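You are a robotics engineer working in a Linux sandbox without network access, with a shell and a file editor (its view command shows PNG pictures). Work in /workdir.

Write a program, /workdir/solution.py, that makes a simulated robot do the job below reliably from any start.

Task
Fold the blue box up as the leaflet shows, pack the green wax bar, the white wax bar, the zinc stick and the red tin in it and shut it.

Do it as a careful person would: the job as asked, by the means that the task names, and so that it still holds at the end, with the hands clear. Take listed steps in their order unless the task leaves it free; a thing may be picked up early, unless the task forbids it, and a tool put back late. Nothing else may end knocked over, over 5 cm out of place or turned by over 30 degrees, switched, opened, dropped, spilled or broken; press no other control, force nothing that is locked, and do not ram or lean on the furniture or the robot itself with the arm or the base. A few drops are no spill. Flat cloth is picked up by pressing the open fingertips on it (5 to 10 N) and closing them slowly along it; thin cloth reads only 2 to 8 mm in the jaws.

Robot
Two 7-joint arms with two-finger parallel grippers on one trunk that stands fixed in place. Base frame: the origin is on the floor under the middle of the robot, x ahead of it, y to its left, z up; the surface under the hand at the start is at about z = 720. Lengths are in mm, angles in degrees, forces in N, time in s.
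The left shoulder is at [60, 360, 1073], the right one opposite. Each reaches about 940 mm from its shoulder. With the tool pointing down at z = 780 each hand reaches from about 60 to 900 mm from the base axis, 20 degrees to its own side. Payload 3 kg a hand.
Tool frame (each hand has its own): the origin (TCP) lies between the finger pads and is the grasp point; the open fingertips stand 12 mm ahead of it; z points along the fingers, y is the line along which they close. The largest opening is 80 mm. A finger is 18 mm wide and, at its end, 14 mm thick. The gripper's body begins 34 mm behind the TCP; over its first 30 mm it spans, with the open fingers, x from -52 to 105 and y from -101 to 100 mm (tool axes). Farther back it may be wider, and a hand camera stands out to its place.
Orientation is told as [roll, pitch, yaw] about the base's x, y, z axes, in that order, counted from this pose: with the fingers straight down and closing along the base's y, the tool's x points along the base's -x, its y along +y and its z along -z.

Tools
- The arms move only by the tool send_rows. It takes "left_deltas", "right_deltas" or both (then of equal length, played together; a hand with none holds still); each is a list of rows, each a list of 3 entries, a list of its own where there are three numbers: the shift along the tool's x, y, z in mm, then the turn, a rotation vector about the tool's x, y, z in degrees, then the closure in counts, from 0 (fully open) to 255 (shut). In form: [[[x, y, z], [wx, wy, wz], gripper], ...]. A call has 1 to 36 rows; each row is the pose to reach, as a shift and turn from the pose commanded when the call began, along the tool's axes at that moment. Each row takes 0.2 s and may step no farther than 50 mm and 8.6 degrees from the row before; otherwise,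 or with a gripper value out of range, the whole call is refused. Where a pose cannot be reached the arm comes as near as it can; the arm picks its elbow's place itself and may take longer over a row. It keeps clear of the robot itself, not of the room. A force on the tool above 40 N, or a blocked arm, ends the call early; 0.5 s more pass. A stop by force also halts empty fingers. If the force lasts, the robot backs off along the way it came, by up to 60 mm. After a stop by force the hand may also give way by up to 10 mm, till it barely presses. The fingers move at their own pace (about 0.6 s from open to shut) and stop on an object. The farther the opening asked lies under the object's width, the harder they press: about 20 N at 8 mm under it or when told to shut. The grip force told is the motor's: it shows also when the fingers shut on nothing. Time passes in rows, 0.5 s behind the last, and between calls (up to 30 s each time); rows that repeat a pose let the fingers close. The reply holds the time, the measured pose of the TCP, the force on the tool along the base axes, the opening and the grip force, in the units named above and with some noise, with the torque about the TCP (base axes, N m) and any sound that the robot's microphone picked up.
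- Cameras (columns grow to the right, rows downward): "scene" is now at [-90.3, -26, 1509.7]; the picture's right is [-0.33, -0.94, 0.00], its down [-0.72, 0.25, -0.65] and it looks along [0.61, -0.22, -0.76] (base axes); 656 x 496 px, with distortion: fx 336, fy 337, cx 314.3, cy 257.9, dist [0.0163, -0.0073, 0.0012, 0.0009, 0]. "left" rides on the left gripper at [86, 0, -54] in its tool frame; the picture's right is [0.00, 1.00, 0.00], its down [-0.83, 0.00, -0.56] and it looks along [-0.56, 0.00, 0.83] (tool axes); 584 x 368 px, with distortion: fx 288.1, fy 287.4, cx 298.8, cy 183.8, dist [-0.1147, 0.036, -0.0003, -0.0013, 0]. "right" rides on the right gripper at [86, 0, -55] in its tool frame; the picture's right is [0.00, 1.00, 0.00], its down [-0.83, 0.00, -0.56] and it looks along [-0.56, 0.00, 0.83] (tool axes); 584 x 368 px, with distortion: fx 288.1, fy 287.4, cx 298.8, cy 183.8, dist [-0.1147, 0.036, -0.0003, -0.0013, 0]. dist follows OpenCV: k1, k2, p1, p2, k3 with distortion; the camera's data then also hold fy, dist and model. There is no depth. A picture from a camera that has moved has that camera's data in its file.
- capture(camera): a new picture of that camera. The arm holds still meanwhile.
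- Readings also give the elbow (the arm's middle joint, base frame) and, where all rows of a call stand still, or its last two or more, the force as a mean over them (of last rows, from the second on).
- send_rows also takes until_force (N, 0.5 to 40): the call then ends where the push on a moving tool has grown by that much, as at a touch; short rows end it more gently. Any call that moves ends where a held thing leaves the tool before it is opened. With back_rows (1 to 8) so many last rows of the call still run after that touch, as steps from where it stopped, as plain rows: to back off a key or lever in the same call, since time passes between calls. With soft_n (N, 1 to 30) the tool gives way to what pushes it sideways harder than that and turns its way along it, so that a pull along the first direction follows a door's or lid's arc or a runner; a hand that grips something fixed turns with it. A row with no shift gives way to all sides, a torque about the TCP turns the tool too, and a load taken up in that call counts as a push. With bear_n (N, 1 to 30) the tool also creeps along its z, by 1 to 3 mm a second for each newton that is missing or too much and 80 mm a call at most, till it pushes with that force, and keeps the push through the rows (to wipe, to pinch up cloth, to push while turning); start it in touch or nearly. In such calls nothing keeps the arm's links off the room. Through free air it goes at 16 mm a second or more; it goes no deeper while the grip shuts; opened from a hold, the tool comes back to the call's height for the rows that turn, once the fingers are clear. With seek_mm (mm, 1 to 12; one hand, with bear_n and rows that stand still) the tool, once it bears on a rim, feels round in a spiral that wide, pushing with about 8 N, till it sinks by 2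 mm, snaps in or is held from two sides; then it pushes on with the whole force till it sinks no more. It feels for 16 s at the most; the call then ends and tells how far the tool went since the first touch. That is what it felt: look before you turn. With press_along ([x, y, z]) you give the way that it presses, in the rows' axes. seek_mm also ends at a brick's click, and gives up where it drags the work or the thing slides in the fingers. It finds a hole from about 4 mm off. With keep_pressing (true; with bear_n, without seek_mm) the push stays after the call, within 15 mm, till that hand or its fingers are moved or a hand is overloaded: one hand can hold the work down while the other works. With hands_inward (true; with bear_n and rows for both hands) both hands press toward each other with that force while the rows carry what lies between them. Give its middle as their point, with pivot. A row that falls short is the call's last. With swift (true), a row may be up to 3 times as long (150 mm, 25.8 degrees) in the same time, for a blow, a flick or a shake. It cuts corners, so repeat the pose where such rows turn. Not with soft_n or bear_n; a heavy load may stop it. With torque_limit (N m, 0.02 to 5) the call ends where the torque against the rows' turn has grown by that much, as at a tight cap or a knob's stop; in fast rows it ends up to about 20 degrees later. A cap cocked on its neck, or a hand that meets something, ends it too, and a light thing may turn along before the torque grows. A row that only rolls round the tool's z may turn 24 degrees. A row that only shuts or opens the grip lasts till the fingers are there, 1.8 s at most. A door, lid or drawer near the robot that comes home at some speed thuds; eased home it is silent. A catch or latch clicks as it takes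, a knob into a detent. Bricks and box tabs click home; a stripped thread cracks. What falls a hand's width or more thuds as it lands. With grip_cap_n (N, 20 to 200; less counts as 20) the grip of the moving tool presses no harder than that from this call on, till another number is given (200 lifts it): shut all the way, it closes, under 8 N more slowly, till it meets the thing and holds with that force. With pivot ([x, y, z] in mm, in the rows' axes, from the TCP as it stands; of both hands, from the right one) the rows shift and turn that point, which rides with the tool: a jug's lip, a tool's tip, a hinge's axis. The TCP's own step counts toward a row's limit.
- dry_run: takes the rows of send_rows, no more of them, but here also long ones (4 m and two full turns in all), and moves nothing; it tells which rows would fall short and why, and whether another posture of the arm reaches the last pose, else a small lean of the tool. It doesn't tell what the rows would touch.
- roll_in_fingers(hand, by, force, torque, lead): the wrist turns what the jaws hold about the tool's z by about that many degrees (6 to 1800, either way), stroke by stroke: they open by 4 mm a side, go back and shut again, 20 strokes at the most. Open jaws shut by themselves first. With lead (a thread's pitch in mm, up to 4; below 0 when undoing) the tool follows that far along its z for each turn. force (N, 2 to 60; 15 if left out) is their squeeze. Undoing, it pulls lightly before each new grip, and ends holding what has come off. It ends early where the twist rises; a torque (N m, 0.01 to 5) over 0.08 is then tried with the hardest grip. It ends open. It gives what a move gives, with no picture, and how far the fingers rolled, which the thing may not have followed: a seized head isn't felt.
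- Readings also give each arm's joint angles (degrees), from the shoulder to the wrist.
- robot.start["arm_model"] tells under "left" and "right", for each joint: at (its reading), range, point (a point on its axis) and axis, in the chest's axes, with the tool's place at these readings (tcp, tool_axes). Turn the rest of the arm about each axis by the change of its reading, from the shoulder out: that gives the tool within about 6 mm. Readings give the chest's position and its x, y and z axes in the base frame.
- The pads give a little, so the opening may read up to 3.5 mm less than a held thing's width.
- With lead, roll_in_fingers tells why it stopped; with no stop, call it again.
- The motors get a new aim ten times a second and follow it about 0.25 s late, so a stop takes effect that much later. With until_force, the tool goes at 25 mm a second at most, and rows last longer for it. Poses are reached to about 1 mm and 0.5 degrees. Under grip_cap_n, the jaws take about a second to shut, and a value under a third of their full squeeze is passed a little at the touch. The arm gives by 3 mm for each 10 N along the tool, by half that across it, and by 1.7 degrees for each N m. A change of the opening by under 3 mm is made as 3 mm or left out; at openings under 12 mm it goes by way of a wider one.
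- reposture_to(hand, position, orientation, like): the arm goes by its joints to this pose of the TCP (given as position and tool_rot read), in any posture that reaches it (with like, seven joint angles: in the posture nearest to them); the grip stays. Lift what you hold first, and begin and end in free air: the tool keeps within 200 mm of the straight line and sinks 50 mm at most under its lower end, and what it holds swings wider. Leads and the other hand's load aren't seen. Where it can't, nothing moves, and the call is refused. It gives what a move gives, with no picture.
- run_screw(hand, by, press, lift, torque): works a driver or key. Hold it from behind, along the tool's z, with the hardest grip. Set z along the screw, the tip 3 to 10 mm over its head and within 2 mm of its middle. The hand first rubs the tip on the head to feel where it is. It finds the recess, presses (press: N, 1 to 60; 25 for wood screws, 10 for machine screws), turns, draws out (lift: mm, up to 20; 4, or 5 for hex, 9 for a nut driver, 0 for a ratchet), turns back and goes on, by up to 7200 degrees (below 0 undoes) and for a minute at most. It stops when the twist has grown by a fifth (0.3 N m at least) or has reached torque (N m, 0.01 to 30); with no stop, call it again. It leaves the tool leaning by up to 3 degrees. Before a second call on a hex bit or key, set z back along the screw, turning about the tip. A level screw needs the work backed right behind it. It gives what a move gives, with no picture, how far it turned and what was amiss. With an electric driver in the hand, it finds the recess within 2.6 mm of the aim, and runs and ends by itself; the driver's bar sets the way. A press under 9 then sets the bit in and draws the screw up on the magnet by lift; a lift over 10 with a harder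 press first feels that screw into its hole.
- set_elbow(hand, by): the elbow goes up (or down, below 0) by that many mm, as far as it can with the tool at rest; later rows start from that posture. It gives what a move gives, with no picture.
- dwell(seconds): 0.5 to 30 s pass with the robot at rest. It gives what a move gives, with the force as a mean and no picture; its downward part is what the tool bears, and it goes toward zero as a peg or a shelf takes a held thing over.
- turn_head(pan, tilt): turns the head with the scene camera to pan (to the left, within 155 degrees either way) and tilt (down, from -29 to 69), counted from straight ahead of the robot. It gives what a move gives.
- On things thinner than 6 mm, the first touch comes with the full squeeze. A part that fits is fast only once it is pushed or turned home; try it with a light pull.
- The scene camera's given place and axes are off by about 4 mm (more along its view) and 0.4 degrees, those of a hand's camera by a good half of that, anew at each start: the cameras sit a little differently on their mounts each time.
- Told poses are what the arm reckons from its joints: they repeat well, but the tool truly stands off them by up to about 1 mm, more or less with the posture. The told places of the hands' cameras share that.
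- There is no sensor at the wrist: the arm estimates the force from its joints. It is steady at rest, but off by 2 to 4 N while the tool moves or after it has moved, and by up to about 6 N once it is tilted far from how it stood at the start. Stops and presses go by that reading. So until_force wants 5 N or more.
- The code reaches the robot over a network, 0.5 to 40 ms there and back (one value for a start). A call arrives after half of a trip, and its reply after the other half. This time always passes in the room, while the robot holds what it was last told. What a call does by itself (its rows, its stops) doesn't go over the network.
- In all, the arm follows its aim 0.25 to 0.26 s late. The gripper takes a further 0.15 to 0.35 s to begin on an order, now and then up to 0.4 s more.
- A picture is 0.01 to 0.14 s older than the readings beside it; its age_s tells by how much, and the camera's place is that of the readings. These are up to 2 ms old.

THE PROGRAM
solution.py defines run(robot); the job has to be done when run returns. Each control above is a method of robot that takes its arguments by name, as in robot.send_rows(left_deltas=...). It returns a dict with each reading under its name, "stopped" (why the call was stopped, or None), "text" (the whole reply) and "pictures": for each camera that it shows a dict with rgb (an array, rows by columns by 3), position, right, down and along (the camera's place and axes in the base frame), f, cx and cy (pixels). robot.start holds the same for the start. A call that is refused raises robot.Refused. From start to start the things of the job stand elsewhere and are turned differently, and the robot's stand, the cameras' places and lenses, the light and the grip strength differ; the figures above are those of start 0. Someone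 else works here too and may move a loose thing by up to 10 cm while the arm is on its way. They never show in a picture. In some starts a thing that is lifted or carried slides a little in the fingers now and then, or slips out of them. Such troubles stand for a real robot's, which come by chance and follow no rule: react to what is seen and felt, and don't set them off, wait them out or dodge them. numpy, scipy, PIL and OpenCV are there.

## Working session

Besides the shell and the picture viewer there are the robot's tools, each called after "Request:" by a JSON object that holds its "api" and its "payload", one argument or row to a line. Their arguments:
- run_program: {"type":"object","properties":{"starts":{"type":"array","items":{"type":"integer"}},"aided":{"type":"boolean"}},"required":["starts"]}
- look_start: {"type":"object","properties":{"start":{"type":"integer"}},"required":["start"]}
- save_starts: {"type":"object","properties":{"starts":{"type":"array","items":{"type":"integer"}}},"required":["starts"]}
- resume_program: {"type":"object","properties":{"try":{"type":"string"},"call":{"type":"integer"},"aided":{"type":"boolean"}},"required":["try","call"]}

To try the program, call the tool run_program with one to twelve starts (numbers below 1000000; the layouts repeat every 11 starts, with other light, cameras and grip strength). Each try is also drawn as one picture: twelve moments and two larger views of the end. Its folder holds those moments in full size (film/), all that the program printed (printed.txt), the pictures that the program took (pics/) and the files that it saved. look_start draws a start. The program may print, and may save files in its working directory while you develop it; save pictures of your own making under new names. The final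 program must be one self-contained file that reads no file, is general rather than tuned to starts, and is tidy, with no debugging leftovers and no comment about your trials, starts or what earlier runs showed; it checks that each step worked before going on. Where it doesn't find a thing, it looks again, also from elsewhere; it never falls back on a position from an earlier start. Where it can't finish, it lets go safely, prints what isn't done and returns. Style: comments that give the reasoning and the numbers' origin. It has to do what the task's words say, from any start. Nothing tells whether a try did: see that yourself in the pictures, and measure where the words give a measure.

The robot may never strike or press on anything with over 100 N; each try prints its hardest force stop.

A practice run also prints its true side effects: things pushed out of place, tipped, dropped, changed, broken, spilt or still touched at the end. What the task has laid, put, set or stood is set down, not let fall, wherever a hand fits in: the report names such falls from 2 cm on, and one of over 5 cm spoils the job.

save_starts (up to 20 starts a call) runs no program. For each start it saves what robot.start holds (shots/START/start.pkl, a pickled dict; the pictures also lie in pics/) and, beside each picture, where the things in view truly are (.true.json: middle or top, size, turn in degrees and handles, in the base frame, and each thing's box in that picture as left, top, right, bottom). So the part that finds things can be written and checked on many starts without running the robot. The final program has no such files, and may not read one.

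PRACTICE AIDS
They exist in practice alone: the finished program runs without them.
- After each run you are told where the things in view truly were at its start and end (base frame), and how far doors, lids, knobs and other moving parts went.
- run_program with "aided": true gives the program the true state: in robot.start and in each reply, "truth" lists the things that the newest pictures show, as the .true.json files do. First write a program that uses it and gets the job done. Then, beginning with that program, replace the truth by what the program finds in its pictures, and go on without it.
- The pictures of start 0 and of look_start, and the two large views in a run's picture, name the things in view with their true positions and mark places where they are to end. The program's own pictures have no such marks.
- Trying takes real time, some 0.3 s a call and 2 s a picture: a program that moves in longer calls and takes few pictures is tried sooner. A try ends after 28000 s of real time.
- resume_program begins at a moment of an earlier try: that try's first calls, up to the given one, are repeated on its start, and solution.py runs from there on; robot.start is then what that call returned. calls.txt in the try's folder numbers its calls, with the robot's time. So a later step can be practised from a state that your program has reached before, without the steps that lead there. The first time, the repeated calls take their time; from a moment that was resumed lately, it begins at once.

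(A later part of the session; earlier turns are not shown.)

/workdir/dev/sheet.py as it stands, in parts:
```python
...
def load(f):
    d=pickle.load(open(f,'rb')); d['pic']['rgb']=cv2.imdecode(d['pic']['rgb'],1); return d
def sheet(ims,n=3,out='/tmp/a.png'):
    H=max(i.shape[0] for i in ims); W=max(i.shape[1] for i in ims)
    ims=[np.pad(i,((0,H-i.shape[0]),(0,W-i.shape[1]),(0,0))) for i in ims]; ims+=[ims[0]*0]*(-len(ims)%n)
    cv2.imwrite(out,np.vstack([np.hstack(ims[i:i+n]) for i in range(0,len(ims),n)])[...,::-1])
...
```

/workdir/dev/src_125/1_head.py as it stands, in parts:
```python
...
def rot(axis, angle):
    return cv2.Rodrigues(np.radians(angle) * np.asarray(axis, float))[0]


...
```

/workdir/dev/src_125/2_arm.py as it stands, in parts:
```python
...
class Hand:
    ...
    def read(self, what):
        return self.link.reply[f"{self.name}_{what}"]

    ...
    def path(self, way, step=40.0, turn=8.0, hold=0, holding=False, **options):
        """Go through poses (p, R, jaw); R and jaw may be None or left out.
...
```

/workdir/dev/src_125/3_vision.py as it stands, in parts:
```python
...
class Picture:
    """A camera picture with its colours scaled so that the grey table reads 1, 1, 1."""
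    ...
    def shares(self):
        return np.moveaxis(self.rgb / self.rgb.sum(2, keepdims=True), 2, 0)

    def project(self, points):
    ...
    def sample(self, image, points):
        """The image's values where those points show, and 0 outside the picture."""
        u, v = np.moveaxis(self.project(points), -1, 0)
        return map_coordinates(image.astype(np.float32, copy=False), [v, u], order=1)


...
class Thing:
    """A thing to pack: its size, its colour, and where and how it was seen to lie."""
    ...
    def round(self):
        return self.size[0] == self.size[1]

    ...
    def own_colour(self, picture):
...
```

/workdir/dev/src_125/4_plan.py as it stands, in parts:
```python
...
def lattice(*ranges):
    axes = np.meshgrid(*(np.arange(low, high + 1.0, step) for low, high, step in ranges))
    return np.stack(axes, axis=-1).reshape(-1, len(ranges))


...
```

```bash
cd /workdir && sed -n 1,330p src/6_job.py
```

```text
# ---------------------------------------------------------------- the job

EYE = 340.0  # from this height the hand camera sees the whole blank, at about 1 mm a pixel


class Job:
    def __init__(self, robot):
        self.robot, self.link = robot, Link(robot)
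        self.left, self.right = self.link.left, self.link.right
        self.box, self.table, self.stations, self.picture = Box(), None, None, None
        self.bias = np.zeros(3)  # the right hand camera's offset on its mount, in the tool frame
        self.things = [Thing("green wax bar", (75, 48, 24), "green"),
                       Thing("white wax bar", (75, 48, 24), "white"),
                       Thing("zinc stick", (70, 27, 26), "yellow"),
                       Thing("red tin", (48, 48, 22), "red")]
        self.packed = []

    def until(self, aim, done, act, tries=4):
        """Act until a look shows that the aim is reached."""
        for tried in range(tries + 1):
            try:
                if done():
                    return
                if tried < tries:
                    log("==", aim, "t%.0f" % self.link.reply["time"])  # DEV
                    act()
            except Mishap as mishap:
                print(f"Getting {aim}: {mishap}")
                log("MISHAP", str(mishap)[:70], "|", where(mishap))  # DEV
                self.let_go()
        raise GiveUp(f"could not get {aim}")

    def let_go(self):
        """Unload, open and lift whichever hand is down."""
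        for hand in (self.right, self.left):
            for _ in range(3):
                p, R = hand.pose()
                jaw = hand.read("gripper_width")
                if p[2] > TABLE + 165:
                    break
                with suppress(Mishap):
                    hand.move(p + 2 * Z, R, step=4)
                    hand.set_jaw(min(80, jaw + 12) if jaw > 1.5 else 0, grip_cap_n=200)
                    hand.rise(170)
        if self.left.p[1] < 300:
            self.left_aside()

    def left_aside(self):
        """The left hand waits higher than the leaflet stands, out of the camera's view."""
        if self.left.p[1] > 700 and self.right.p[1] > -120:  # the wrists would meet
            self.right.fly(np.array([500, -300, 0.0]), upright(-X), height=290)
        if norm(self.left.p[:2] - [410, 330]) > 5:
            self.left.fly(np.array([410, 330, 0.0]), upright(-X), height=320)

    def left_away(self):
        """The left hand leaves the whole table to the right one."""
        if self.left.p[1] < 700:
            self.left_aside()
            self.left.fly(np.array([200, 720, 0.0]), upright(rot(Z, 40) @ -X), height=320)

    # ------------------------------------------------------------ looking

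    def overview(self, turn=0):
        """The head camera's picture with both arms out of its way."""
        self.left_away()
        aside = rot(Z, turn - 72)
        self.right.fly([*SHOULDER["right"], 0] + aside @ [440, 0, 0],
                       upright(aside @ rot(Z, 32) @ -X), height=290)
        reply = self.robot.capture(camera="scene")
        keep(reply, "scene", "scene", self)  # DEV
        return reply["pictures"]["scene"]

    def photograph(self, point, camera_side):
        """The right hand's picture from straight over that point, the fingers tipped aside."""
        R = leaning(camera_side, -22)
        p = [*point[:2], TABLE + EYE] + 22 * camera_side - R @ CAMERA
        ray = p[:2] - SHOULDER["right"]
        p[:2] = SHOULDER["right"] + ray * np.clip(norm(ray), 370, 700) / norm(ray)  # within reach
        self.right.fly(p, R, 80)
        reply = self.robot.capture(camera="right")
        keep(reply, "right", "hand", self)  # DEV
        self.picture = Picture(reply["pictures"]["right"], R @ self.bias)
        for k in (-1, 1):  # the pale fingers could pass for the white bar
            self.picture.paint_over(p + [[x, k * y, z] for x in (-11, 11) for y, z in (
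                (38, 6), (57, 6), (74, -34), (38, -34))] @ R.T)
        return self.picture

    def easier(self, point, camera_side):
        """That side or its opposite, whichever twists the right wrist less."""
        return min(camera_side, -camera_side,
                   key=lambda side: abs(self.right.twist(point, upright(side))))

    def look(self, *bent):
        """Measure the box from above. If it is not where it was, search for it."""
        box = self.box
        y = 170 if "lid flap" in bent else 50  # from afar, a half raised flap would look flat
        for attempt in range(4):
            known, middle = dict(box.state), box.at(0, y)
            picture = self.photograph(middle, self.easier(middle, box.axes[:, 0]))
            found = box.fit(picture, bent)
            report(self, picture)  # DEV
            if found and norm(box.at(0, y) - middle) < 30:
                return
            if not found:
                box.state = known
                box.search(Picture(self.overview()) if attempt == 2 else picture, 45)
        raise GiveUp("the box does not look as it should")

    def views(self):
        """Pictures of the whole table: the head camera's, then the hand camera's along an arc."""
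        for turn in (0, -35):
            yield Picture(self.overview(turn))
        for swing in (-35, -5, 25, 50):
            place = [*SHOULDER["right"], TABLE] + rot(Z, swing) @ [580, 0, 0]
            if lookup(self.table.room, [place])[0] > 60:
                yield self.photograph(place, rot(Z, swing) @ -Y)

    def look_for(self, thing, trail=()):
        """Measure a thing from straight above: where it was, along its trail, or anywhere."""
        table, free = self.table, self.table.room > 10
        for place in (thing.place, *trail, None):
            if place is None:
                if not any(thing.spot(view, table, free) for view in self.views()):
                    break
                place = thing.place
            for _ in range(2):
                side = rot(Z, bearing(place[:2] - SHOULDER["right"])) @ -Y
                picture = self.photograph(place, side)
                if not thing.spot(picture, table, free & (norm(GRID - place) < 150)):
                    break
                thing.measure(picture, table)
                report_thing(thing)  # DEV
                if norm(thing.place - place) < 35:
                    return
                place = thing.place
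        raise GiveUp(f"the {thing.name} is nowhere to be seen")

    def survey(self):
        """Find everything with the head camera, and learn how the hand camera sits."""
        box = self.box
        for turn in (0, 25, -35):
            data = self.overview(turn)
            scene = Picture(data)
            hidden = hidden_by_arms(scene, self.link)
            box.search(scene, 180)
            box.refine(scene, ["x", "y", "yaw"], (2, 2, 1, 1))
            with suppress(Mishap):
                table = self.table = Table(scene, hidden, box)
                found = [thing.spot(scene, table, table.room > 0) for thing in self.things]
                if all(found) and box.agreement(scene) > 0.55:
                    break
        if self.table is None:
            raise GiveUp("the table does not show")
        from_head = box.at(0, 50)
        self.until("the blank measured by the hand camera", self.calibrate, self.look)
        error = box.at(0, 50) - from_head
        if norm(error) < 20:  # the head camera's own offset, which shifts the maps alike
            self.table = Table(Picture(data, error), hidden, box)
        for thing in self.things:
            if thing.place is None:
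                self.look_for(thing)
        self.table.set_apart(self.things)
        self.stations = self.table.choose_stations()
        log("station", np.unique(list(self.stations.values()), axis=0).tolist(), "bias", self.bias, "head error", error)  # DEV

    def calibrate(self):
        """Seen with the hand turned half round, the blank shifts by twice the camera's offset.

        Its known size tells the camera's height.
        """
        box, seen = self.box, []
        middle = box.at(0, 50)
        side = -self.easier(middle, box.axes[:, 0])
        twist = self.right.twist(middle, upright(side))
        side = rot(Z, np.clip(twist, -140, 140) - twist) @ side
        for camera_side in (side, -side):
            picture = self.photograph(middle, camera_side)
            box.refine(picture, ["x", "y", "z", "yaw"], (6, 5, 4, 3, 2, 1, 1, 1))
            seen.append(box.at(0, 50))
            agreement, box.state["z"] = box.agreement(picture), 0.0
            if agreement < 0.7:
                return False
        true = np.array([*np.mean(seen, axis=0)[:2], TABLE])
        if norm(true - seen[1]) > 18:
            return False
        self.bias = self.right.R.T @ (true - seen[1])
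        box.state["x"] += true[0] - seen[1][0]
        box.state["y"] += true[1] - seen[1][1]
        return True

    # ------------------------------------------------------------ moving things

    def around(self, thing):
        """Points on the card's edges and on the tops of the other things."""
        edges = [np.linspace(outline, np.roll(outline, 1, 0), 24).reshape(-1, 3)
                 for outline, _ in self.box.sheets()]
        tops = [other.place + other.rim(other.yaw, grow) + other.size[2] * Z
                for other in self.things if other is not thing for grow in (0, -10)]
        return np.vstack(edges + tops)

    def choose_grip(self, thing, last, spans, shifts):
        """Tool axes, shift along the thing, width gripped, the jaws' play and the fingers' room.

        The jaws span its width (1) or its length (0). The fingers keep clear of what
        lies near, and the wrist stays near the twist that it is to have at the last.
        """
        ray, solid = thing.place[:2] - SHOULDER["right"], self.around(thing)
        solid, grips = KDTree(solid[solid[:, 2] > TABLE + 9, :2]), {}
        turns = range(0, 360, 15 if thing.round else 180)
        for span, shift, turn, play in product(spans, shifts, turns, (22, 14, 10, 8)):
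            width = thing.size[span]
            if width + play > 80 or abs(shift) > thing.size[1 - span] / 2 - 10:
                continue
            R = upright(rot(Z, thing.yaw + 90 * (1 - span) + turn) @ X)
            middle = thing.place + shift * R[:, 0]
            sweep = [k * (width + FINGER + gap) / 2 for k in (-1, 1) for gap in (0, play)]
            fingers = middle + np.outer(sweep, R[:, 1])
            room = solid.query(fingers[:, :2])[0].min() - FINGER / 2
            twist = self.right.twist(middle, R)
            across_reach = abs(R[:2, 1] @ ray) / norm(ray) * short_of(760, norm(ray))
            cost = (50 * short_of(room, 10) - 10 * play + 4 * abs(shift)
                    + abs(twist - last) + 50 * short_of(145, abs(twist)) + 20 * across_reach
                    + 4 * short_of(lookup(self.table.room, [middle + R @ CAMERA])[0], 0))
            grips[cost] = R, shift, width, play, room
        return grips[min(grips)]

    def carry(self, thing, goal, camera_side=None, by_ends=False):
        """Take a thing that was just measured, and set its foot down at the goal.

        It travels just high enough to pass the box's walls. If it stands on edge or
        allows no proper grip, it is taken in any way and only laid flat in the open.
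        """
        hand, box = self.right, self.box
        last = -45 if camera_side is None else hand.twist(goal, upright(camera_side))
        R, shift, width, play, room = self.choose_grip(thing, last, [0 if by_ends else 1], [0])
        awkward = thing.standing or thing.misses > 1 or room < 0
        if awkward:
            goal, camera_side = self.table.choose_opening(thing.place, self.around(thing)), None
            R, shift, width, play, room = self.choose_grip(thing, -45, [0, 1], range(-24, 25, 8))
            if room < 0 and not thing.standing and self.slide(thing, self.way_out(thing)):
                return
        x, y, _ = box.axes.T @ (thing.place - box.at(0, 0))
        start = thing.place + CARD * Z * (abs(x) < 130 and -155 < y < 266)
        ray, first = start[:2] - SHOULDER["right"], hand.twist(start, R)
        # Taken by its ends, the stick is set so close to the back wall that the hand has to
        # lean away from the lid.
        lean = -15 if by_ends else 0
        if camera_side is None:
            last = np.clip(first, -100, 100)
            # Beyond its upright reach the hand leans toward its shoulder.
            lean = 25 * ramp(norm(ray), 750, 810) * -np.sign(R[:2, 0] @ ray)
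        grip, R = shift * R[:, 0], leaning(R[:, 0], lean)
        # The fingertips stay 11 mm over the thing's foot, and the gripper's body over its top.
        grip += max(16, thing.size[2] - 32) * Z - 7 * R[:, 2]
        log("carry", thing.name, "awkward" * int(awkward), thing.size, shift, width, play, goal)  # DEV
        hand.fly(start + grip, R, width + play, height=170)
        held = self.take(thing, start + grip, None if awkward else width)

        others = [other for other in self.things if other is not thing and other not in self.packed]
        way = self.table.choose_way(thing.place, np.array([*goal[:2], TABLE]), others)
        x, y, _ = ((way - box.at(0, 0)) @ box.axes).T
        past_lid = box["back wall"] > 10 and ((abs(x) < 210) & (y > 60)).any()
        height = 165 if past_lid else 49 if box["left side"] + box["right side"] > 20 else 36
        height += hand.p[2] - start[2] - grip[2]
        swing = last + bearing(goal[:2] - SHOULDER["right"]) - first - bearing(ray)
        turns = [rot(Z, k * swing) for k in np.linspace(0, 1, len(way))]
        poses = [(p + turn @ grip + height * Z, turn @ R) for p, turn in zip(way, turns)]
        try:
            hand.move(*poses[0], step=12, holding=True)
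            hand.path(poses[1:], step=25, turn=6, hold=1, holding=True)
            if hand.read("gripper_width") < held - 4:
                raise Mishap(f"the {thing.name} slipped out of the fingers")
            # A touch well above the goal means that something lies under it.
            short = hand.lower_to(goal + turns[-1] @ grip)
            log("set", thing.name, "short %.1f" % short, hand.read("gripper_width"))  # DEV
            if short > 12 and not awkward:
                hand.path(poses[::-1], step=25, turn=6, holding=True)
                raise Mishap(f"there is no room for the {thing.name} where it should go")
        except Mishap:
            thing.upset, thing.misses = True, 1
            if hand.read("gripper_width") > held - 4:
                hand.lower_to(np.array([*hand.p[:2], TABLE + grip[2]]))
            raise
        finally:
            thing.place = np.array([*hand.point(-R.T @ grip)[:2], TABLE])
            thing.trail = way[::-4]
        thing.yaw += swing
        hand.move(None, None, min(80, held + 6 + 20 * awkward), hold=3)
        hand.move(hand.p + 30 * Z, step=10)
        if thing.standing:
            self.topple(thing)
        hand.rise(170)

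    def take(self, thing, p, width):
        """Go down to p and grip; with no width given, grip whatever depth the fingers reach."""
        hand = self.right
        try:
            hand.move(p + (60 if thing.upset else 30) * Z)
            if hand.lower_to(p) > 4:
                if width:
                    raise Mishap(f"the fingers met something beside the {thing.name}")
                hand.move(hand.pose()[0] + 3 * Z)
            hand.move(None, None, width - 10 if width else 5, hold=6, grip_cap_n=20)
            held = hand.read("gripper_width")
            log("grip", held, hand.read("gripper_force"))  # DEV
            if held < 16 or width and abs(held + 1.5 - width) > 4:  # the pads give 1.5
                raise Mishap(f"the jaws did not get the {thing.name}")
        except Mishap:
            thing.upset, thing.misses = True, thing.misses + 1
            raise
        thing.misses = 0
        return held

    def way_out(self, thing):
        """The short shift that takes a thing clearest of what hems it in."""
        solid = self.around(thing)
        solid = KDTree(solid[solid[:, 2] > TABLE + 9, :2])
        rim = thing.place + thing.rim(thing.yaw, 0)

        def crowding(shift):
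            passed = np.vstack([rim + k * shift for k in (0.3, 0.6, 1)])
            return short_of(solid.query(passed[:, :2])[0], 25).sum()

        return min((rot(Z, turn) @ [18, 0, 0] for turn in range(0, 360, 15)), key=crowding)

    def slide(self, thing, shift):
        """Draw a thing along by its top, unless it lies up on something; tell whether it went."""
        hand, top = self.right, thing.place + (thing.size[2] + TIP) * Z
        hand.fly(top, upright(self.easier(top, self.box.axes[:, 1])), 0, height=170)
        hand.move(top + 50 * Z, hold=2)
```

```bash
cd /workdir && cat src/1_head.py src/4_plan.py; cat dev/sheet.py
```

```text
"""Fold the blue mailer box, pack four things in it and shut it.

The leaflet's way: sides up, front ears in, front wall up and rolled over until
its tabs sit in the floor's slots, back ears in, back wall up, wings and flap
folded, lid shut with wings and flap inside. The program keeps to it, except
that wings and flap are creased just before the back wall goes up, while the
table still backs the lid.

A crease keeps only about 0.6 of the angle it was bent to, so a panel that has
to stand by itself is bent to some 150 degrees. The flap is left springy on
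purpose: wedged against the front wall, it is what holds the lid shut.

Units are mm, degrees, N and s. Box frame: origin on the table under the middle
of the floor, y toward the lid, z up.
"""
import re
from contextlib import suppress
from itertools import product

import cv2
import numpy as np
from scipy.ndimage import distance_transform_edt, label, map_coordinates
from scipy.optimize import minimize
from scipy.spatial import KDTree
from scipy.spatial.transform import Rotation

TABLE = 720.0
X, Y, Z = np.eye(3)
SHOULDER = {"left": np.array([60.0, 360.0]), "right": np.array([60.0, -360.0])}
TIP, FINGER = 12.0, 14.0  # a fingertip's lead over the TCP, and its thickness
DOWN = np.diag([-1.0, 1.0, -1.0])  # the tool's axes at roll = pitch = yaw = 0
CAMERA = np.array([86.0, 0.0, -55.0])  # the hand camera, in the tool frame
GIVE = np.array([0.3, 0.3, 0.42])  # how far an arm and the card under it yield, mm per N
SET_TIME = 7.0  # a held crease takes its set with a time constant of about 3 s


class Mishap(Exception):
    """A step went wrong in a way that a new look and another go may mend."""


class OutOfReach(Mishap):
    """The arm cannot get to a pose from the posture it is in."""


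class GiveUp(Exception):
    """The job cannot be finished."""


def sin(angle):
    return np.sin(np.radians(angle))


def cos(angle):
    return np.cos(np.radians(angle))


def bearing(v):
    return np.degrees(np.arctan2(v[1], v[0]))


def wrap(angle):
    return (angle + 180) % 360 - 180


def norm(v):
    return np.linalg.norm(v, axis=-1)


def rot(axis, angle):
    return cv2.Rodrigues(np.radians(angle) * np.asarray(axis, float))[0]


def upright(camera_side):
    """Tool axes with the fingers straight down and the hand camera on that side."""
    return np.stack([camera_side, np.cross(-Z, camera_side), -Z], axis=1)


def leaning(camera_side, angle):
    """As upright, with the wrist leaning toward the camera's side by that angle."""
    return upright(camera_side) @ rot(Y, -angle)


# ---------------------------------------------------------------- room on the table

def hidden_by_arms(picture, link):
    """The cells that the arms may hide, each link taken as 120 mm in radius."""
    rays = GRID - picture.eye
    rays /= norm(rays)[..., None]
    hidden = np.zeros(GRID.shape[:2], bool)
    for hand in (link.left, link.right):
        shoulder, elbow, tool = [*SHOULDER[hand.name], 1073], hand.read("elbow"), hand.pose()[0]
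        for point in (*np.linspace(shoulder, elbow, 5), *np.linspace(elbow, tool + 300 * Z, 6),
                      *np.linspace(tool + 300 * Z, tool, 5)):
            sight = point - picture.eye
            hidden |= rays @ sight > np.sqrt(max(0, sight @ sight - 120 ** 2))
    return hidden


def depth_in(region):
    """A map of how far each cell lies inside that region; negative outside."""
    return CELL * (distance_transform_edt(region) - distance_transform_edt(~region))


def cores(region, radius):
    """The parts of a region that a disc of that radius fits in."""
    return depth_in(depth_in(region) > radius) > -radius


def lookup(chart, points):
    cells = (np.asarray(points)[..., :2] - CORNER) / CELL
    return map_coordinates(chart, np.moveaxis(cells, -1, 0), order=1, mode="nearest")


def placed(points, poses):
    """Box-frame points (x, y) as they lie for each box pose (x, y, yaw)."""
    x, y, yaw = np.moveaxis(np.asarray(poses, float)[..., None], -2, 0)
    u, v = np.transpose(points)
    return np.stack([x + u * cos(yaw) - v * sin(yaw), y + u * sin(yaw) + v * cos(yaw)], axis=-1)


def lattice(*ranges):
    axes = np.meshgrid(*(np.arange(low, high + 1.0, step) for low, high, step in ranges))
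    return np.stack(axes, axis=-1).reshape(-1, len(ranges))


def short_of(value, wanted):
    return np.maximum(0, wanted - value)


BLANK = np.vstack([lattice((-130, 130, 20), (-116, 220, 24)),
                   lattice((-85, 85, 17), (-155, 266, 21))])

# The panels in the order of work, with points that the hand needs 45 mm of room around.
# At a station the lid points to the robot's right, so the box's left is its far side, where
# the gripper's body reaches toward the leaflet, and its right is near the shoulder.
WORK = {"left side": [(-217, 45)], "right side": [(153, 45)],
        "right front ear": [(0, -90)], "left front ear": [(-145, -90), (-95, -180)],
        "front wall": [(-20, -230)], "left back ear": [(-145, 90)], "right back ear": [(120, 95)],
        "right lid wing": [(140, 163)], "left lid wing": [(-205, 163)],
        "lid flap": [(0, 340)], "back wall": [(110, 140)]}


class Table:
    """Maps of the distance to the table's edge and to all that must stay untouched."""

    def __init__(self, picture, hidden, box):
        rgb = cv2.GaussianBlur(picture.rgb, (0, 0), 1)
        light = np.log(rgb.mean(2))
        grey = (picture.sample(rgb.min(2) / rgb.max(2), GRID) > 0.86) & ~hidden
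        step = picture.sample(local_range(light, 3), GRID)
        light = picture.sample(light, GRID)
        # Bare table is grey and evenly lit, and it comes in large patches. Blank and leaflet cut
        # off smaller ones; those that are the leaflet's own paper are 0.16 to 0.4 lighter.
        patches = label(cores(grey & (abs(light) < 0.5) & (step < 0.045), 9))[0]
        sizes = np.bincount(patches.ravel(), minlength=2)[1:]
        shades = np.bincount(patches.ravel(), light.ravel(), 2)[1:] / np.maximum(sizes, 1)
        cut_off = (sizes * CELL ** 2 > 100 ** 2) & (shades < shades[sizes.argmax()] + 0.07)
        bare = np.isin(patches, 1 + np.flatnonzero(cut_off | (sizes > 0.2 * sizes.max())))
        if bare.sum() * CELL ** 2 < 400 ** 2:
            raise Mishap("the table does not show")
        # It goes on into the shadows at the foot of things.
        gap, nearest = distance_transform_edt(~bare, return_indices=True)
        bare |= grey & (gap * CELL < 30) & (light < light[tuple(nearest)] + 0.03)
        floor = (picture.sample(rgb[..., 0] / rgb[..., 2], GRID) > 1.4) & ~hidden
        self.edge = self.rectangle(GRID[bare][::7], GRID[floor][::7])
        on_blank = depth_in(stamp([p for p, _ in box.sheets()], bare.shape, CORNER) > 0) > -12
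        self.clutter = (self.edge > 15) & ~bare & ~hidden & ~on_blank
        # For now only what is far larger than the things; the 25 gives it back its corners.
        self.room = depth_in(~cores(self.clutter, 70)) - 25
        self.clutter &= (patches == 0) | (self.room < 0)

    @staticmethod
    def rectangle(inner, outer):
        """The depth in the rectangle about the inner points that takes in fewest outer ones."""
        def depth(points, yaw):
            axes = rot(Z, yaw)[:, :2]
            low, high = np.percentile(inner @ axes, [0.1, 99.9], axis=0)
            return np.minimum(points @ axes - low, high - points @ axes).min(-1)

        yaw = min(np.arange(-45, 45, 0.5), key=lambda yaw: (depth(outer, yaw) > -15).sum())
        return depth(GRID, yaw)

    def set_apart(self, things):
        """Once the things are found, all other clutter counts as an obstacle."""
        for thing in things:
            self.clutter &= (norm(GRID - thing.place) > thing.radius + 30) | (self.room < -35)
        self.room = depth_in(~cores(self.clutter, 18))

    def lack(self, poses, name):
        """By how many mm box poses (x, y, yaw) fall short for the work on that panel.

        Upright, a hand reaches some 780 mm from its shoulder. Nearer than 335 mm its
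        elbow is at the limit, and the arm swings about to get there.
        """
        far = placed([(-110, -105), (-66, -49), (0, 0)], poses) - SHOULDER["left"]
        near = placed([*WORK[name], (0, 100), (0, 200)], poses) - SHOULDER["right"]
        return norm(np.stack([
            short_of(755, norm(far).max(-1)), short_of(norm(near).min(-1), 350),
            short_of(lookup(self.room, placed(WORK[name], poses)).min(-1), 45),
            short_of(lookup(self.room, placed(BLANK[BLANK[:, 0] < -120], poses)).min(-1), 25),
            short_of(lookup(self.edge, placed([(92, -110), (92, 236)], poses)).min(-1), 25)], -1))

    def choose_stations(self):
        """The box pose for each panel: one for all, unless the leaflet leaves too little room."""
        poses = lattice((380, 660, 5), (-290, -130, 10), (176, 194, 3))
        lacks = {name: self.lack(poses, name) for name in WORK}
        awkward = (0.3 * norm(poses - [540, -205, 191])
                   + 2 * sum(np.minimum(lack, 20) for lack in lacks.values()))
        stations, chosen = {}, None
        for name, lack in lacks.items():
            if chosen is None or lack[chosen] > lack.min() + 8:
                chosen = (2 * lack ** 2 + awkward).argmin()
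            stations[name] = poses[chosen]
        return stations

    def choose_route(self, start, station):
        """Box poses from start to station, by way of the halfway pose that keeps clearest."""
        end = np.array([*station[:2], start[2] + wrap(station[2] - start[2])])
        halfway = (start + end) / 2 + lattice((-80, 80, 20), (-160, 80, 20), (-40, 40, 20))
        routes = np.concatenate([np.linspace(start, halfway, 10),
                                 np.linspace(halfway, end, 10)[1:]]).swapaxes(0, 1)
        room = lookup(self.room, placed(BLANK, routes)).min(2)
        edge = lookup(self.edge, placed([(0, -20), (0, 150)], routes)).min(2)
        # No more is asked on the way than its two ends have.
        cost = sum(short_of(gap, np.linspace(*np.minimum(gap[0, [0, -1]], wanted), 19)) ** 2
                   for gap, wanted in ((room, 35), (edge, 70))).sum(1)
        return routes[(cost + (np.diff(routes, axis=1) ** 2).sum((1, 2)) / 100).argmin()]

    def choose_parking(self, thing, others, route, stations):
        """A place for that thing, clear of the others, the route and the stations to come.

        By the last station it should lie before the box's front, so that it can be
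        carried in low, not over the lid. None means that it lies well where it is.
        """
        spots = np.vstack([thing.place, GRID[::3, ::3][self.edge[::3, ::3] > 20]])
        last = stations["back wall"]
        x, y, _ = ((spots - [*last[:2], TABLE]) @ rot(Z, last[2])).T
        hands = np.vstack([BLANK, lattice((-160, 160, 20), (-125, 295, 20))])
        used = [*placed(BLANK, route), *placed(hands, list(stations.values()))]
        if "front wall" in stations:  # the fingers need a lane to roll it up
            used.append(placed(lattice((-15, 15, 15), (-270, -150, 20)), stations["front wall"]))
        lacks = [short_of(KDTree(np.vstack(used)).query(spots[:, :2])[0], thing.radius + 25),
                 3 * short_of(lookup(self.edge, spots), thing.size[0] / 2 + 22),
                 short_of(lookup(self.room, spots), 90),
                 short_of(735, norm(spots[:, :2] - SHOULDER["right"])),
                 *(short_of(norm(spots - other.place), other.radius + 62) for other in others),
                 (y > -60) * (18 if len(stations) > 1 else 35)]
        lack = norm(np.transpose(lacks))
        if lack[0] < lack.min() + 12:
            return None
        awkward = 0.1 * np.hypot(x, y) + 0.7 * short_of(lookup(self.room, spots), 150)
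        return spots[(lack ** 2 + awkward).argmin()]

    def choose_opening(self, place, solid):
        """A spot near that place where a thing can lie or topple clear of those solid points."""
        spots = GRID[::3, ::3][self.edge[::3, ::3] > 20]
        reach = norm(spots[:, :2] - SHOULDER["right"])
        tall = solid[solid[:, 2] > TABLE + 55]  # as high as the gripper's body
        lacks = [short_of(KDTree(solid[:, :2]).query(spots[:, :2])[0], 80),
                 3 * short_of(KDTree(tall[:, :2]).query(spots[:, :2])[0], 180),
                 3 * short_of(lookup(self.edge, spots), 80),
                 short_of(lookup(self.room, spots), 130),
                 short_of(reach, 400), short_of(700, reach)]
        return spots[(np.square(lacks).sum(0) + norm(spots - place)).argmin()]

    def choose_way(self, start, end, others):
        """Points to carry a thing along: over bare table, where a slip would do least harm."""
        halfway = (start + end) / 2 + lattice((-150, 150, 25), (-50, 50, 50), (0, 0, 1))
        ways = np.concatenate([np.linspace(start, halfway, 7),
                               np.linspace(halfway, end, 7)[1:]]).swapaxes(0, 1)
        lacks = [short_of(lookup(self.room, ways), 75), 2 * short_of(lookup(self.edge, ways), 35),
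                 *(short_of(norm(ways - other.place), other.radius + 35) / 2 for other in others)]
        cost = np.square(lacks).sum((0, 2))
        return ways[(cost + 20 * norm(np.diff(ways, axis=1)).sum(1)).argmin()]


import pickle,cv2,numpy as np,glob,sys
def load(f):
    d=pickle.load(open(f,'rb')); d['pic']['rgb']=cv2.imdecode(d['pic']['rgb'],1); return d
def sheet(ims,n=3,out='/tmp/a.png'):
    H=max(i.shape[0] for i in ims); W=max(i.shape[1] for i in ims)
    ims=[np.pad(i,((0,H-i.shape[0]),(0,W-i.shape[1]),(0,0))) for i in ims]; ims+=[ims[0]*0]*(-len(ims)%n)
    cv2.imwrite(out,np.vstack([np.hstack(ims[i:i+n]) for i in range(0,len(ims),n)])[...,::-1])
if __name__=='__main__': sheet([load(f)['pic']['rgb'] for f in sys.argv[1:]])
```

```bash
cd /workdir && cat > /tmp/m1.py <<'E'
import glob,json,sys
for f in sorted(glob.glob('src/[1-4]*.py')): exec(open(f).read())
def pic(f):
    d=json.load(open(f[:-4]+'.json')); d['rgb']=cv2.imread(f)[...,::-1]; return Picture(d)
ims=[]
for n in ('074','078'):
    P=pic('runs/125_start273/pics/%s_right.png'%n)
    t=Thing('z',(70,27,26),'yellow')
    uv=P.project(np.array([601,-627,746.])); print(uv)
    u,v=np.int32(uv)
    pts=np.array([601,-627,746.])+lattice((-30,30,3),(-11,11,2),(0,0,1))@rot(Z,60).T
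    r,g,b=P.shares()
    for nm,im in (('g-b',g-b),('r-g',r-g),('own',t.own_colour(P)),('R',P.data['rgb'][...,0]),('G',P.data['rgb'][...,1]),('B',P.data['rgb'][...,2])):
        print(nm,np.percentile(P.sample(im,pts),[10,30,50,70,90]).round(3))
    raw=P.data['rgb'].astype(float)+4
    print('scale',(raw/P.rgb)[0,0])
    ims+= [P.data['rgb'],np.uint8(255*np.stack([t.own_colour(P)]*3,-1))]
sys.path.insert(0,'dev'); from sheet import sheet
sheet(ims,2,'/tmp/a.png')
E
python3 /tmp/m1.py
```

```text
[288.44823931 140.51313789]
g-b [-0.075  0.071  0.088  0.097  0.106]
r-g [-0.068  0.002  0.009  0.011  0.017]
own [0.    0.044 0.226 0.34  0.45 ]
R [ 78.394 174.173 220.378 230.484 231.575]
G [103.714 177.833 221.411 234.24  235.18 ]
B [126.403 137.853 165.592 170.091 176.987]
scale [181.99999611 189.999993   190.99999707]
[288.89926381 139.49709323]
g-b [-0.069  0.072  0.089  0.097  0.106]
r-g [-0.066  0.002  0.009  0.01   0.019]
own [0.    0.046 0.223 0.34  0.447]
R [ 83.389 192.312 234.293 241.646 242.864]
G [110.199 192.748 234.223 245.663 246.83 ]
B [133.256 143.612 173.89  178.044 185.688]
scale [190.99999197 199.00000299 199.99999205]
```

View /tmp/a.png

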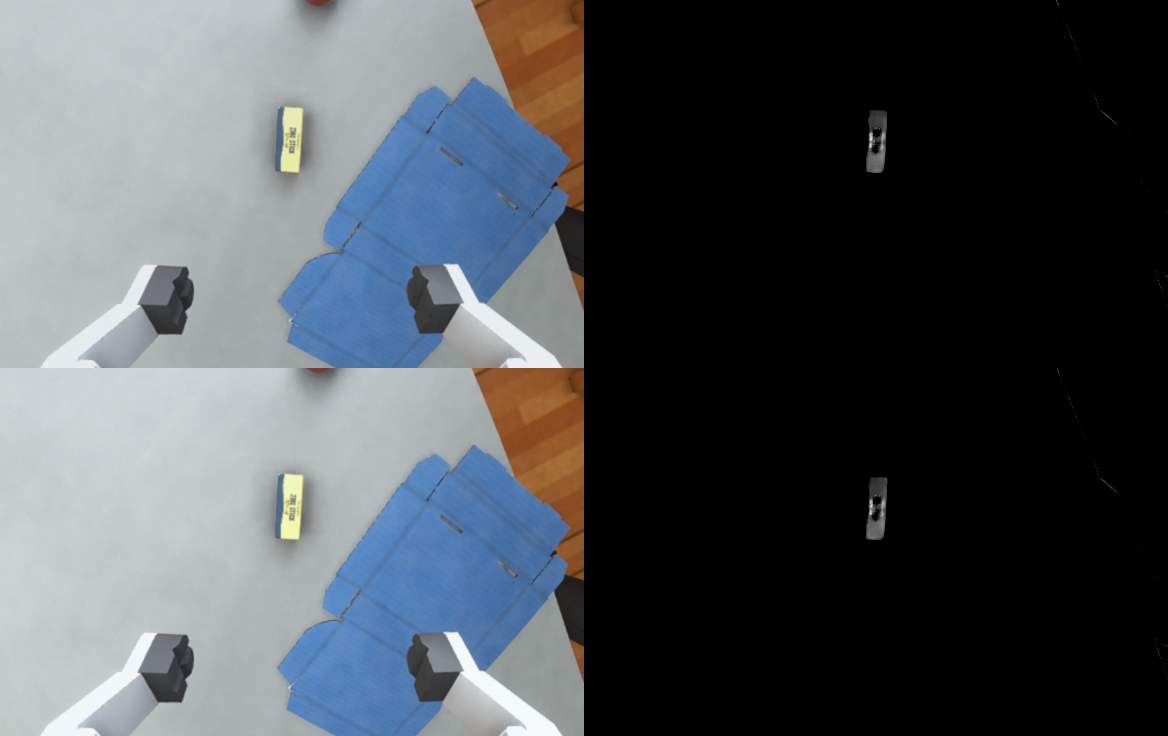

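```bash
cd /workdir && ls shots | sort -n | tr '\n' ' '; ls shots/$(ls shots | head -1) shots/$(ls shots | head -1)/pics; head -c 1500 shots/$(ls shots | head -1)/pics/*right.true.json; ls runs | wc -l; ls runs | sed 's/.*start//' | sort -n | uniq | wc -l; ls dev
```

```text
0 1 2 3 4 5 6 7 8 9 10 100 101 102 103 104 105 106 107 108 109 110 111 112 113 114 115 116 117 118 119 shots/0:
pics
start.pkl

shots/0/pics:
000_left.json
000_left.png
000_left.true.json
000_right.json
000_right.png
000_right.true.json
000_scene.json
000_scene.png
000_scene.true.json
{"time_s": 0.0, "things": [{"name": "blue box", "centre": [682.0, -387.0, 721.0], "size": [183.0, 138.0, 3.0], "yaw": 61.0, "tilt": 0, "foot_top_z": [720.0, 723.0], "box": [320, 199, 453, 285]}, {"name": "green wax bar", "centre": [535.0, -80.0, 732.0], "size": [75.0, 48.0, 24.0], "yaw": 129.0, "tilt": 0, "foot_top_z": [720.0, 744.0], "box": [566, 163, 598, 206]}, {"name": "blue box inside", "top": [680.0, -386.0, 723.0], "size": [156.0, 101.0], "yaw": 61.0}, {"name": "white wax bar", "centre": [445.0, -22.0, 732.0], "size": [75.0, 48.0, 24.0], "yaw": 76.0, "tilt": 0, "foot_top_z": [720.0, 744.0]}, {"name": "zinc stick", "centre": [496.0, -570.0, 733.0], "size": [70.0, 27.0, 26.0], "yaw": -40.0, "tilt": 0, "foot_top_z": [720.0, 746.0], "box": [251, 127, 300, 182]}, {"name": "red tin", "centre": [574.0, -564.0, 731.0], "size": [48.0, 48.0, 22.0], "yaw": 84.0, "tilt": 0, "foot_top_z": [720.0, 742.0], "box": [265, 185, 299, 218]}, {"name": "blue box left lid wing", "centre": [480.0, -393.0, 721.0], "handles": [[468.0, -396.0, 721.0]], "moves": "turns", "axis": [-0.88, 0.48, 0.0], "pivot": [489.0, -381.0, 721.0], "now": 0.0, "shut_open": [90.0, 0.0], "box": [383, 108, 445, 179]}, {"name": "blue box left back ear", "centre":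 [551.0, -443.0, 721.0], "handles": [[541.0, -428.0, 721.0]], "moves": "turns", "axis": [0.48, 0.88, 0.0], "pivot": [571.0, -454.0, 721.0], "now": 0.0, "shut_open": [90.0, 0.0], "box": [347, 170, 384, 200]}, {"name": "leaflet", "centre": [893.0, -3.0, 853.0], "179
61
bars.py
base.py
bite.py
bite2.py
bite3.py
bites.py
build.py
calls.py
cam.py
chain.py
d.sh
dbg.py
drop.sh
ed.py
ends.py
final_108.py
final_112.py
final_113.py
final_123.py
final_125.py
frc.py
geo.py
jnt.py
keep
kin.py
last.sh
lid.py
lid_sweep.py
mk.sh
near.py
old5.py
old6.py
prim.py
roll.py
s2.sh
scenes.pkl
sf.sh
sf_b.py
sf_base.py
sf_run.py
sheet.py
short.sh
sol_080.py
sol_081.py
sol_100.py
sol_103.py
src_091
src_093
src_105
src_108
src_112
src_113
src_118
src_123
src_125
t_236.py
t_false.py
t_fit.py
t_jit.py
t_patch.py
t_plan.py
t_port.py
t_refit.py
t_scene.py
t_thing.py
tab.py
two.py
v.sh
w.sh
x.sh
x_drop.py
x_hide.py
x_shut.py
x_tow.py
```

Request:
{"api": "save_starts", "payload": {
  "starts": [2000,2001,2002,2003,2004,2005,2006,2007,2008,2009,2010,2011,2012,2013,2014,2015,2016,2017,2018,2019]
}}

```text
shots/2000: start.pkl, pics/000_scene.true.json, pics/000_right.true.json, pics/000_left.true.json
shots/2001: start.pkl, pics/000_scene.true.json, pics/000_right.true.json, pics/000_left.true.json
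shots/2002: start.pkl, pics/000_scene.true.json, pics/000_right.true.json, pics/000_left.true.json
shots/2003: start.pkl, pics/000_scene.true.json, pics/000_right.true.json, pics/000_left.true.json
shots/2004: start.pkl, pics/000_scene.true.json, pics/000_right.true.json, pics/000_left.true.json
shots/2005: start.pkl, pics/000_scene.true.json, pics/000_right.true.json, pics/000_left.true.json
shots/2006: start.pkl, pics/000_scene.true.json, pics/000_right.true.json, pics/000_left.true.json
shots/2007: start.pkl, pics/000_scene.true.json, pics/000_right.true.json, pics/000_left.true.json
shots/2008: start.pkl, pics/000_scene.true.json, pics/000_right.true.json, pics/000_left.true.json
shots/2009: start.pkl, pics/000_scene.true.json, pics/000_right.true.json, pics/000_left.true.json
shots/2010: start.pkl, pics/000_scene.true.json, pics/000_right.true.json, pics/000_left.true.json
shots/2011: start.pkl, pics/000_scene.true.json, pics/000_right.true.json, pics/000_left.true.json
shots/2012: start.pkl, pics/000_scene.true.json, pics/000_right.true.json, pics/000_left.true.json
shots/2013: start.pkl, pics/000_scene.true.json, pics/000_right.true.json, pics/000_left.true.json
shots/2014: start.pkl, pics/000_scene.true.json, pics/000_right.true.json, pics/000_left.true.json
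shots/2015: start.pkl, pics/000_scene.true.json, pics/000_right.true.json, pics/000_left.true.json
shots/2016: start.pkl, pics/000_scene.true.json, pics/000_right.true.json, pics/000_left.true.json
shots/2017: start.pkl, pics/000_scene.true.json, pics/000_right.true.json, pics/000_left.true.json
shots/2018: start.pkl, pics/000_scene.true.json, pics/000_right.true.json, pics/000_left.true.json
shots/2019: start.pkl, pics/000_scene.true.json, pics/000_right.true.json, pics/000_left.true.json
```

Request:
{"api": "save_starts", "payload": {
  "starts": [2020,2021,2022,2023,2024,2025,2026,2027,2028,2029,2030,2031,2032,2033,2034,2035,2036,2037,2038,2039]
}}

```text
shots/2020: start.pkl, pics/000_scene.true.json, pics/000_right.true.json, pics/000_left.true.json
shots/2021: start.pkl, pics/000_scene.true.json, pics/000_right.true.json, pics/000_left.true.json
shots/2022: start.pkl, pics/000_scene.true.json, pics/000_right.true.json, pics/000_left.true.json
shots/2023: start.pkl, pics/000_scene.true.json, pics/000_right.true.json, pics/000_left.true.json
shots/2024: start.pkl, pics/000_scene.true.json, pics/000_right.true.json, pics/000_left.true.json
shots/2025: start.pkl, pics/000_scene.true.json, pics/000_right.true.json, pics/000_left.true.json
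shots/2026: start.pkl, pics/000_scene.true.json, pics/000_right.true.json, pics/000_left.true.json
shots/2027: start.pkl, pics/000_scene.true.json, pics/000_right.true.json, pics/000_left.true.json
shots/2028: start.pkl, pics/000_scene.true.json, pics/000_right.true.json, pics/000_left.true.json
shots/2029: start.pkl, pics/000_scene.true.json, pics/000_right.true.json, pics/000_left.true.json
shots/2030: start.pkl, pics/000_scene.true.json, pics/000_right.true.json, pics/000_left.true.json
shots/2031: start.pkl, pics/000_scene.true.json, pics/000_right.true.json, pics/000_left.true.json
shots/2032: start.pkl, pics/000_scene.true.json, pics/000_right.true.json, pics/000_left.true.json
shots/2033: start.pkl, pics/000_scene.true.json, pics/000_right.true.json, pics/000_left.true.json
shots/2034: start.pkl, pics/000_scene.true.json, pics/000_right.true.json, pics/000_left.true.json
shots/2035: start.pkl, pics/000_scene.true.json, pics/000_right.true.json, pics/000_left.true.json
shots/2036: start.pkl, pics/000_scene.true.json, pics/000_right.true.json, pics/000_left.true.json
shots/2037: start.pkl, pics/000_scene.true.json, pics/000_right.true.json, pics/000_left.true.json
shots/2038: start.pkl, pics/000_scene.true.json, pics/000_right.true.json, pics/000_left.true.json
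shots/2039: start.pkl, pics/000_scene.true.json, pics/000_right.true.json, pics/000_left.true.json
```

Request:
{"api": "save_starts", "payload": {
  "starts": [2040,2041,2042,2043,2044,2045,2046,2047,2048,2049,2050,2051,2052,2053,2054,2055,2056,2057,2058,2059]
}}

```text
shots/2040: start.pkl, pics/000_scene.true.json, pics/000_right.true.json, pics/000_left.true.json
shots/2041: start.pkl, pics/000_scene.true.json, pics/000_right.true.json, pics/000_left.true.json
shots/2042: start.pkl, pics/000_scene.true.json, pics/000_right.true.json, pics/000_left.true.json
shots/2043: start.pkl, pics/000_scene.true.json, pics/000_right.true.json, pics/000_left.true.json
shots/2044: start.pkl, pics/000_scene.true.json, pics/000_right.true.json, pics/000_left.true.json
shots/2045: start.pkl, pics/000_scene.true.json, pics/000_right.true.json, pics/000_left.true.json
shots/2046: start.pkl, pics/000_scene.true.json, pics/000_right.true.json, pics/000_left.true.json
shots/2047: start.pkl, pics/000_scene.true.json, pics/000_right.true.json, pics/000_left.true.json
shots/2048: start.pkl, pics/000_scene.true.json, pics/000_right.true.json, pics/000_left.true.json
shots/2049: start.pkl, pics/000_scene.true.json, pics/000_right.true.json, pics/000_left.true.json
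shots/2050: start.pkl, pics/000_scene.true.json, pics/000_right.true.json, pics/000_left.true.json
shots/2051: start.pkl, pics/000_scene.true.json, pics/000_right.true.json, pics/000_left.true.json
shots/2052: start.pkl, pics/000_scene.true.json, pics/000_right.true.json, pics/000_left.true.json
shots/2053: start.pkl, pics/000_scene.true.json, pics/000_right.true.json, pics/000_left.true.json
shots/2054: start.pkl, pics/000_scene.true.json, pics/000_right.true.json, pics/000_left.true.json
shots/2055: start.pkl, pics/000_scene.true.json, pics/000_right.true.json, pics/000_left.true.json
shots/2056: start.pkl, pics/000_scene.true.json, pics/000_right.true.json, pics/000_left.true.json
shots/2057: start.pkl, pics/000_scene.true.json, pics/000_right.true.json, pics/000_left.true.json
shots/2058: start.pkl, pics/000_scene.true.json, pics/000_right.true.json, pics/000_left.true.json
shots/2059: start.pkl, pics/000_scene.true.json, pics/000_right.true.json, pics/000_left.true.json
```

Request:
{"api": "save_starts", "payload": {
  "starts": [2060,2061,2062,2063,2064,2065,2066,2067,2068,2069,2070,2071,2072,2073,2074,2075,2076,2077,2078,2079]
}}

```text
shots/2060: start.pkl, pics/000_scene.true.json, pics/000_right.true.json, pics/000_left.true.json
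shots/2061: start.pkl, pics/000_scene.true.json, pics/000_right.true.json, pics/000_left.true.json
shots/2062: start.pkl, pics/000_scene.true.json, pics/000_right.true.json, pics/000_left.true.json
shots/2063: start.pkl, pics/000_scene.true.json, pics/000_right.true.json, pics/000_left.true.json
shots/2064: start.pkl, pics/000_scene.true.json, pics/000_right.true.json, pics/000_left.true.json
shots/2065: start.pkl, pics/000_scene.true.json, pics/000_right.true.json, pics/000_left.true.json
shots/2066: start.pkl, pics/000_scene.true.json, pics/000_right.true.json, pics/000_left.true.json
shots/2067: start.pkl, pics/000_scene.true.json, pics/000_right.true.json, pics/000_left.true.json
shots/2068: start.pkl, pics/000_scene.true.json, pics/000_right.true.json, pics/000_left.true.json
shots/2069: start.pkl, pics/000_scene.true.json, pics/000_right.true.json, pics/000_left.true.json
shots/2070: start.pkl, pics/000_scene.true.json, pics/000_right.true.json, pics/000_left.true.json
shots/2071: start.pkl, pics/000_scene.true.json, pics/000_right.true.json, pics/000_left.true.json
shots/2072: start.pkl, pics/000_scene.true.json, pics/000_right.true.json, pics/000_left.true.json
shots/2073: start.pkl, pics/000_scene.true.json, pics/000_right.true.json, pics/000_left.true.json
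shots/2074: start.pkl, pics/000_scene.true.json, pics/000_right.true.json, pics/000_left.true.json
shots/2075: start.pkl, pics/000_scene.true.json, pics/000_right.true.json, pics/000_left.true.json
shots/2076: start.pkl, pics/000_scene.true.json, pics/000_right.true.json, pics/000_left.true.json
shots/2077: start.pkl, pics/000_scene.true.json, pics/000_right.true.json, pics/000_left.true.json
shots/2078: start.pkl, pics/000_scene.true.json, pics/000_right.true.json, pics/000_left.true.json
shots/2079: start.pkl, pics/000_scene.true.json, pics/000_right.true.json, pics/000_left.true.json
```

Request:
{"api": "save_starts", "payload": {
  "starts": [2080,2081,2082,2083,2084,2085,2086,2087,2088,2089,2090,2091,2092,2093,2094,2095,2096,2097,2098,2099]
}}

```text
shots/2080: start.pkl, pics/000_scene.true.json, pics/000_right.true.json, pics/000_left.true.json
shots/2081: start.pkl, pics/000_scene.true.json, pics/000_right.true.json, pics/000_left.true.json
shots/2082: start.pkl, pics/000_scene.true.json, pics/000_right.true.json, pics/000_left.true.json
shots/2083: start.pkl, pics/000_scene.true.json, pics/000_right.true.json, pics/000_left.true.json
shots/2084: start.pkl, pics/000_scene.true.json, pics/000_right.true.json, pics/000_left.true.json
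shots/2085: start.pkl, pics/000_scene.true.json, pics/000_right.true.json, pics/000_left.true.json
shots/2086: start.pkl, pics/000_scene.true.json, pics/000_right.true.json, pics/000_left.true.json
shots/2087: start.pkl, pics/000_scene.true.json, pics/000_right.true.json, pics/000_left.true.json
shots/2088: start.pkl, pics/000_scene.true.json, pics/000_right.true.json, pics/000_left.true.json
shots/2089: start.pkl, pics/000_scene.true.json, pics/000_right.true.json, pics/000_left.true.json
shots/2090: start.pkl, pics/000_scene.true.json, pics/000_right.true.json, pics/000_left.true.json
shots/2091: start.pkl, pics/000_scene.true.json, pics/000_right.true.json, pics/000_left.true.json
shots/2092: start.pkl, pics/000_scene.true.json, pics/000_right.true.json, pics/000_left.true.json
shots/2093: start.pkl, pics/000_scene.true.json, pics/000_right.true.json, pics/000_left.true.json
shots/2094: start.pkl, pics/000_scene.true.json, pics/000_right.true.json, pics/000_left.true.json
shots/2095: start.pkl, pics/000_scene.true.json, pics/000_right.true.json, pics/000_left.true.json
shots/2096: start.pkl, pics/000_scene.true.json, pics/000_right.true.json, pics/000_left.true.json
shots/2097: start.pkl, pics/000_scene.true.json, pics/000_right.true.json, pics/000_left.true.json
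shots/2098: start.pkl, pics/000_scene.true.json, pics/000_right.true.json, pics/000_left.true.json
shots/2099: start.pkl, pics/000_scene.true.json, pics/000_right.true.json, pics/000_left.true.json
```

Request:
{"api": "save_starts", "payload": {
  "starts": [2100,2101,2102,2103,2104,2105,2106,2107,2108,2109,2110,2111,2112,2113,2114,2115,2116,2117,2118,2119]
}}

```text
shots/2100: start.pkl, pics/000_scene.true.json, pics/000_right.true.json, pics/000_left.true.json
shots/2101: start.pkl, pics/000_scene.true.json, pics/000_right.true.json, pics/000_left.true.json
shots/2102: start.pkl, pics/000_scene.true.json, pics/000_right.true.json, pics/000_left.true.json
shots/2103: start.pkl, pics/000_scene.true.json, pics/000_right.true.json, pics/000_left.true.json
shots/2104: start.pkl, pics/000_scene.true.json, pics/000_right.true.json, pics/000_left.true.json
shots/2105: start.pkl, pics/000_scene.true.json, pics/000_right.true.json, pics/000_left.true.json
shots/2106: start.pkl, pics/000_scene.true.json, pics/000_right.true.json, pics/000_left.true.json
shots/2107: start.pkl, pics/000_scene.true.json, pics/000_right.true.json, pics/000_left.true.json
shots/2108: start.pkl, pics/000_scene.true.json, pics/000_right.true.json, pics/000_left.true.json
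shots/2109: start.pkl, pics/000_scene.true.json, pics/000_right.true.json, pics/000_left.true.json
shots/2110: start.pkl, pics/000_scene.true.json, pics/000_right.true.json, pics/000_left.true.json
shots/2111: start.pkl, pics/000_scene.true.json, pics/000_right.true.json, pics/000_left.true.json
shots/2112: start.pkl, pics/000_scene.true.json, pics/000_right.true.json, pics/000_left.true.json
shots/2113: start.pkl, pics/000_scene.true.json, pics/000_right.true.json, pics/000_left.true.json
shots/2114: start.pkl, pics/000_scene.true.json, pics/000_right.true.json, pics/000_left.true.json
shots/2115: start.pkl, pics/000_scene.true.json, pics/000_right.true.json, pics/000_left.true.json
shots/2116: start.pkl, pics/000_scene.true.json, pics/000_right.true.json, pics/000_left.true.json
shots/2117: start.pkl, pics/000_scene.true.json, pics/000_right.true.json, pics/000_left.true.json
shots/2118: start.pkl, pics/000_scene.true.json, pics/000_right.true.json, pics/000_left.true.json
shots/2119: start.pkl, pics/000_scene.true.json, pics/000_right.true.json, pics/000_left.true.json
```

Request:
{"api": "save_starts", "payload": {
  "starts": [2120,2121,2122,2123,2124,2125,2126,2127,2128,2129,2130,2131,2132,2133,2134,2135,2136,2137,2138,2139]
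}}

```text
shots/2120: start.pkl, pics/000_scene.true.json, pics/000_right.true.json, pics/000_left.true.json
shots/2121: start.pkl, pics/000_scene.true.json, pics/000_right.true.json, pics/000_left.true.json
shots/2122: start.pkl, pics/000_scene.true.json, pics/000_right.true.json, pics/000_left.true.json
shots/2123: start.pkl, pics/000_scene.true.json, pics/000_right.true.json, pics/000_left.true.json
shots/2124: start.pkl, pics/000_scene.true.json, pics/000_right.true.json, pics/000_left.true.json
shots/2125: start.pkl, pics/000_scene.true.json, pics/000_right.true.json, pics/000_left.true.json
shots/2126: start.pkl, pics/000_scene.true.json, pics/000_right.true.json, pics/000_left.true.json
shots/2127: start.pkl, pics/000_scene.true.json, pics/000_right.true.json, pics/000_left.true.json
shots/2128: start.pkl, pics/000_scene.true.json, pics/000_right.true.json, pics/000_left.true.json
shots/2129: start.pkl, pics/000_scene.true.json, pics/000_right.true.json, pics/000_left.true.json
shots/2130: start.pkl, pics/000_scene.true.json, pics/000_right.true.json, pics/000_left.true.json
shots/2131: start.pkl, pics/000_scene.true.json, pics/000_right.true.json, pics/000_left.true.json
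shots/2132: start.pkl, pics/000_scene.true.json, pics/000_right.true.json, pics/000_left.true.json
shots/2133: start.pkl, pics/000_scene.true.json, pics/000_right.true.json, pics/000_left.true.json
shots/2134: start.pkl, pics/000_scene.true.json, pics/000_right.true.json, pics/000_left.true.json
shots/2135: start.pkl, pics/000_scene.true.json, pics/000_right.true.json, pics/000_left.true.json
shots/2136: start.pkl, pics/000_scene.true.json, pics/000_right.true.json, pics/000_left.true.json
shots/2137: start.pkl, pics/000_scene.true.json, pics/000_right.true.json, pics/000_left.true.json
shots/2138: start.pkl, pics/000_scene.true.json, pics/000_right.true.json, pics/000_left.true.json
shots/2139: start.pkl, pics/000_scene.true.json, pics/000_right.true.json, pics/000_left.true.json
```

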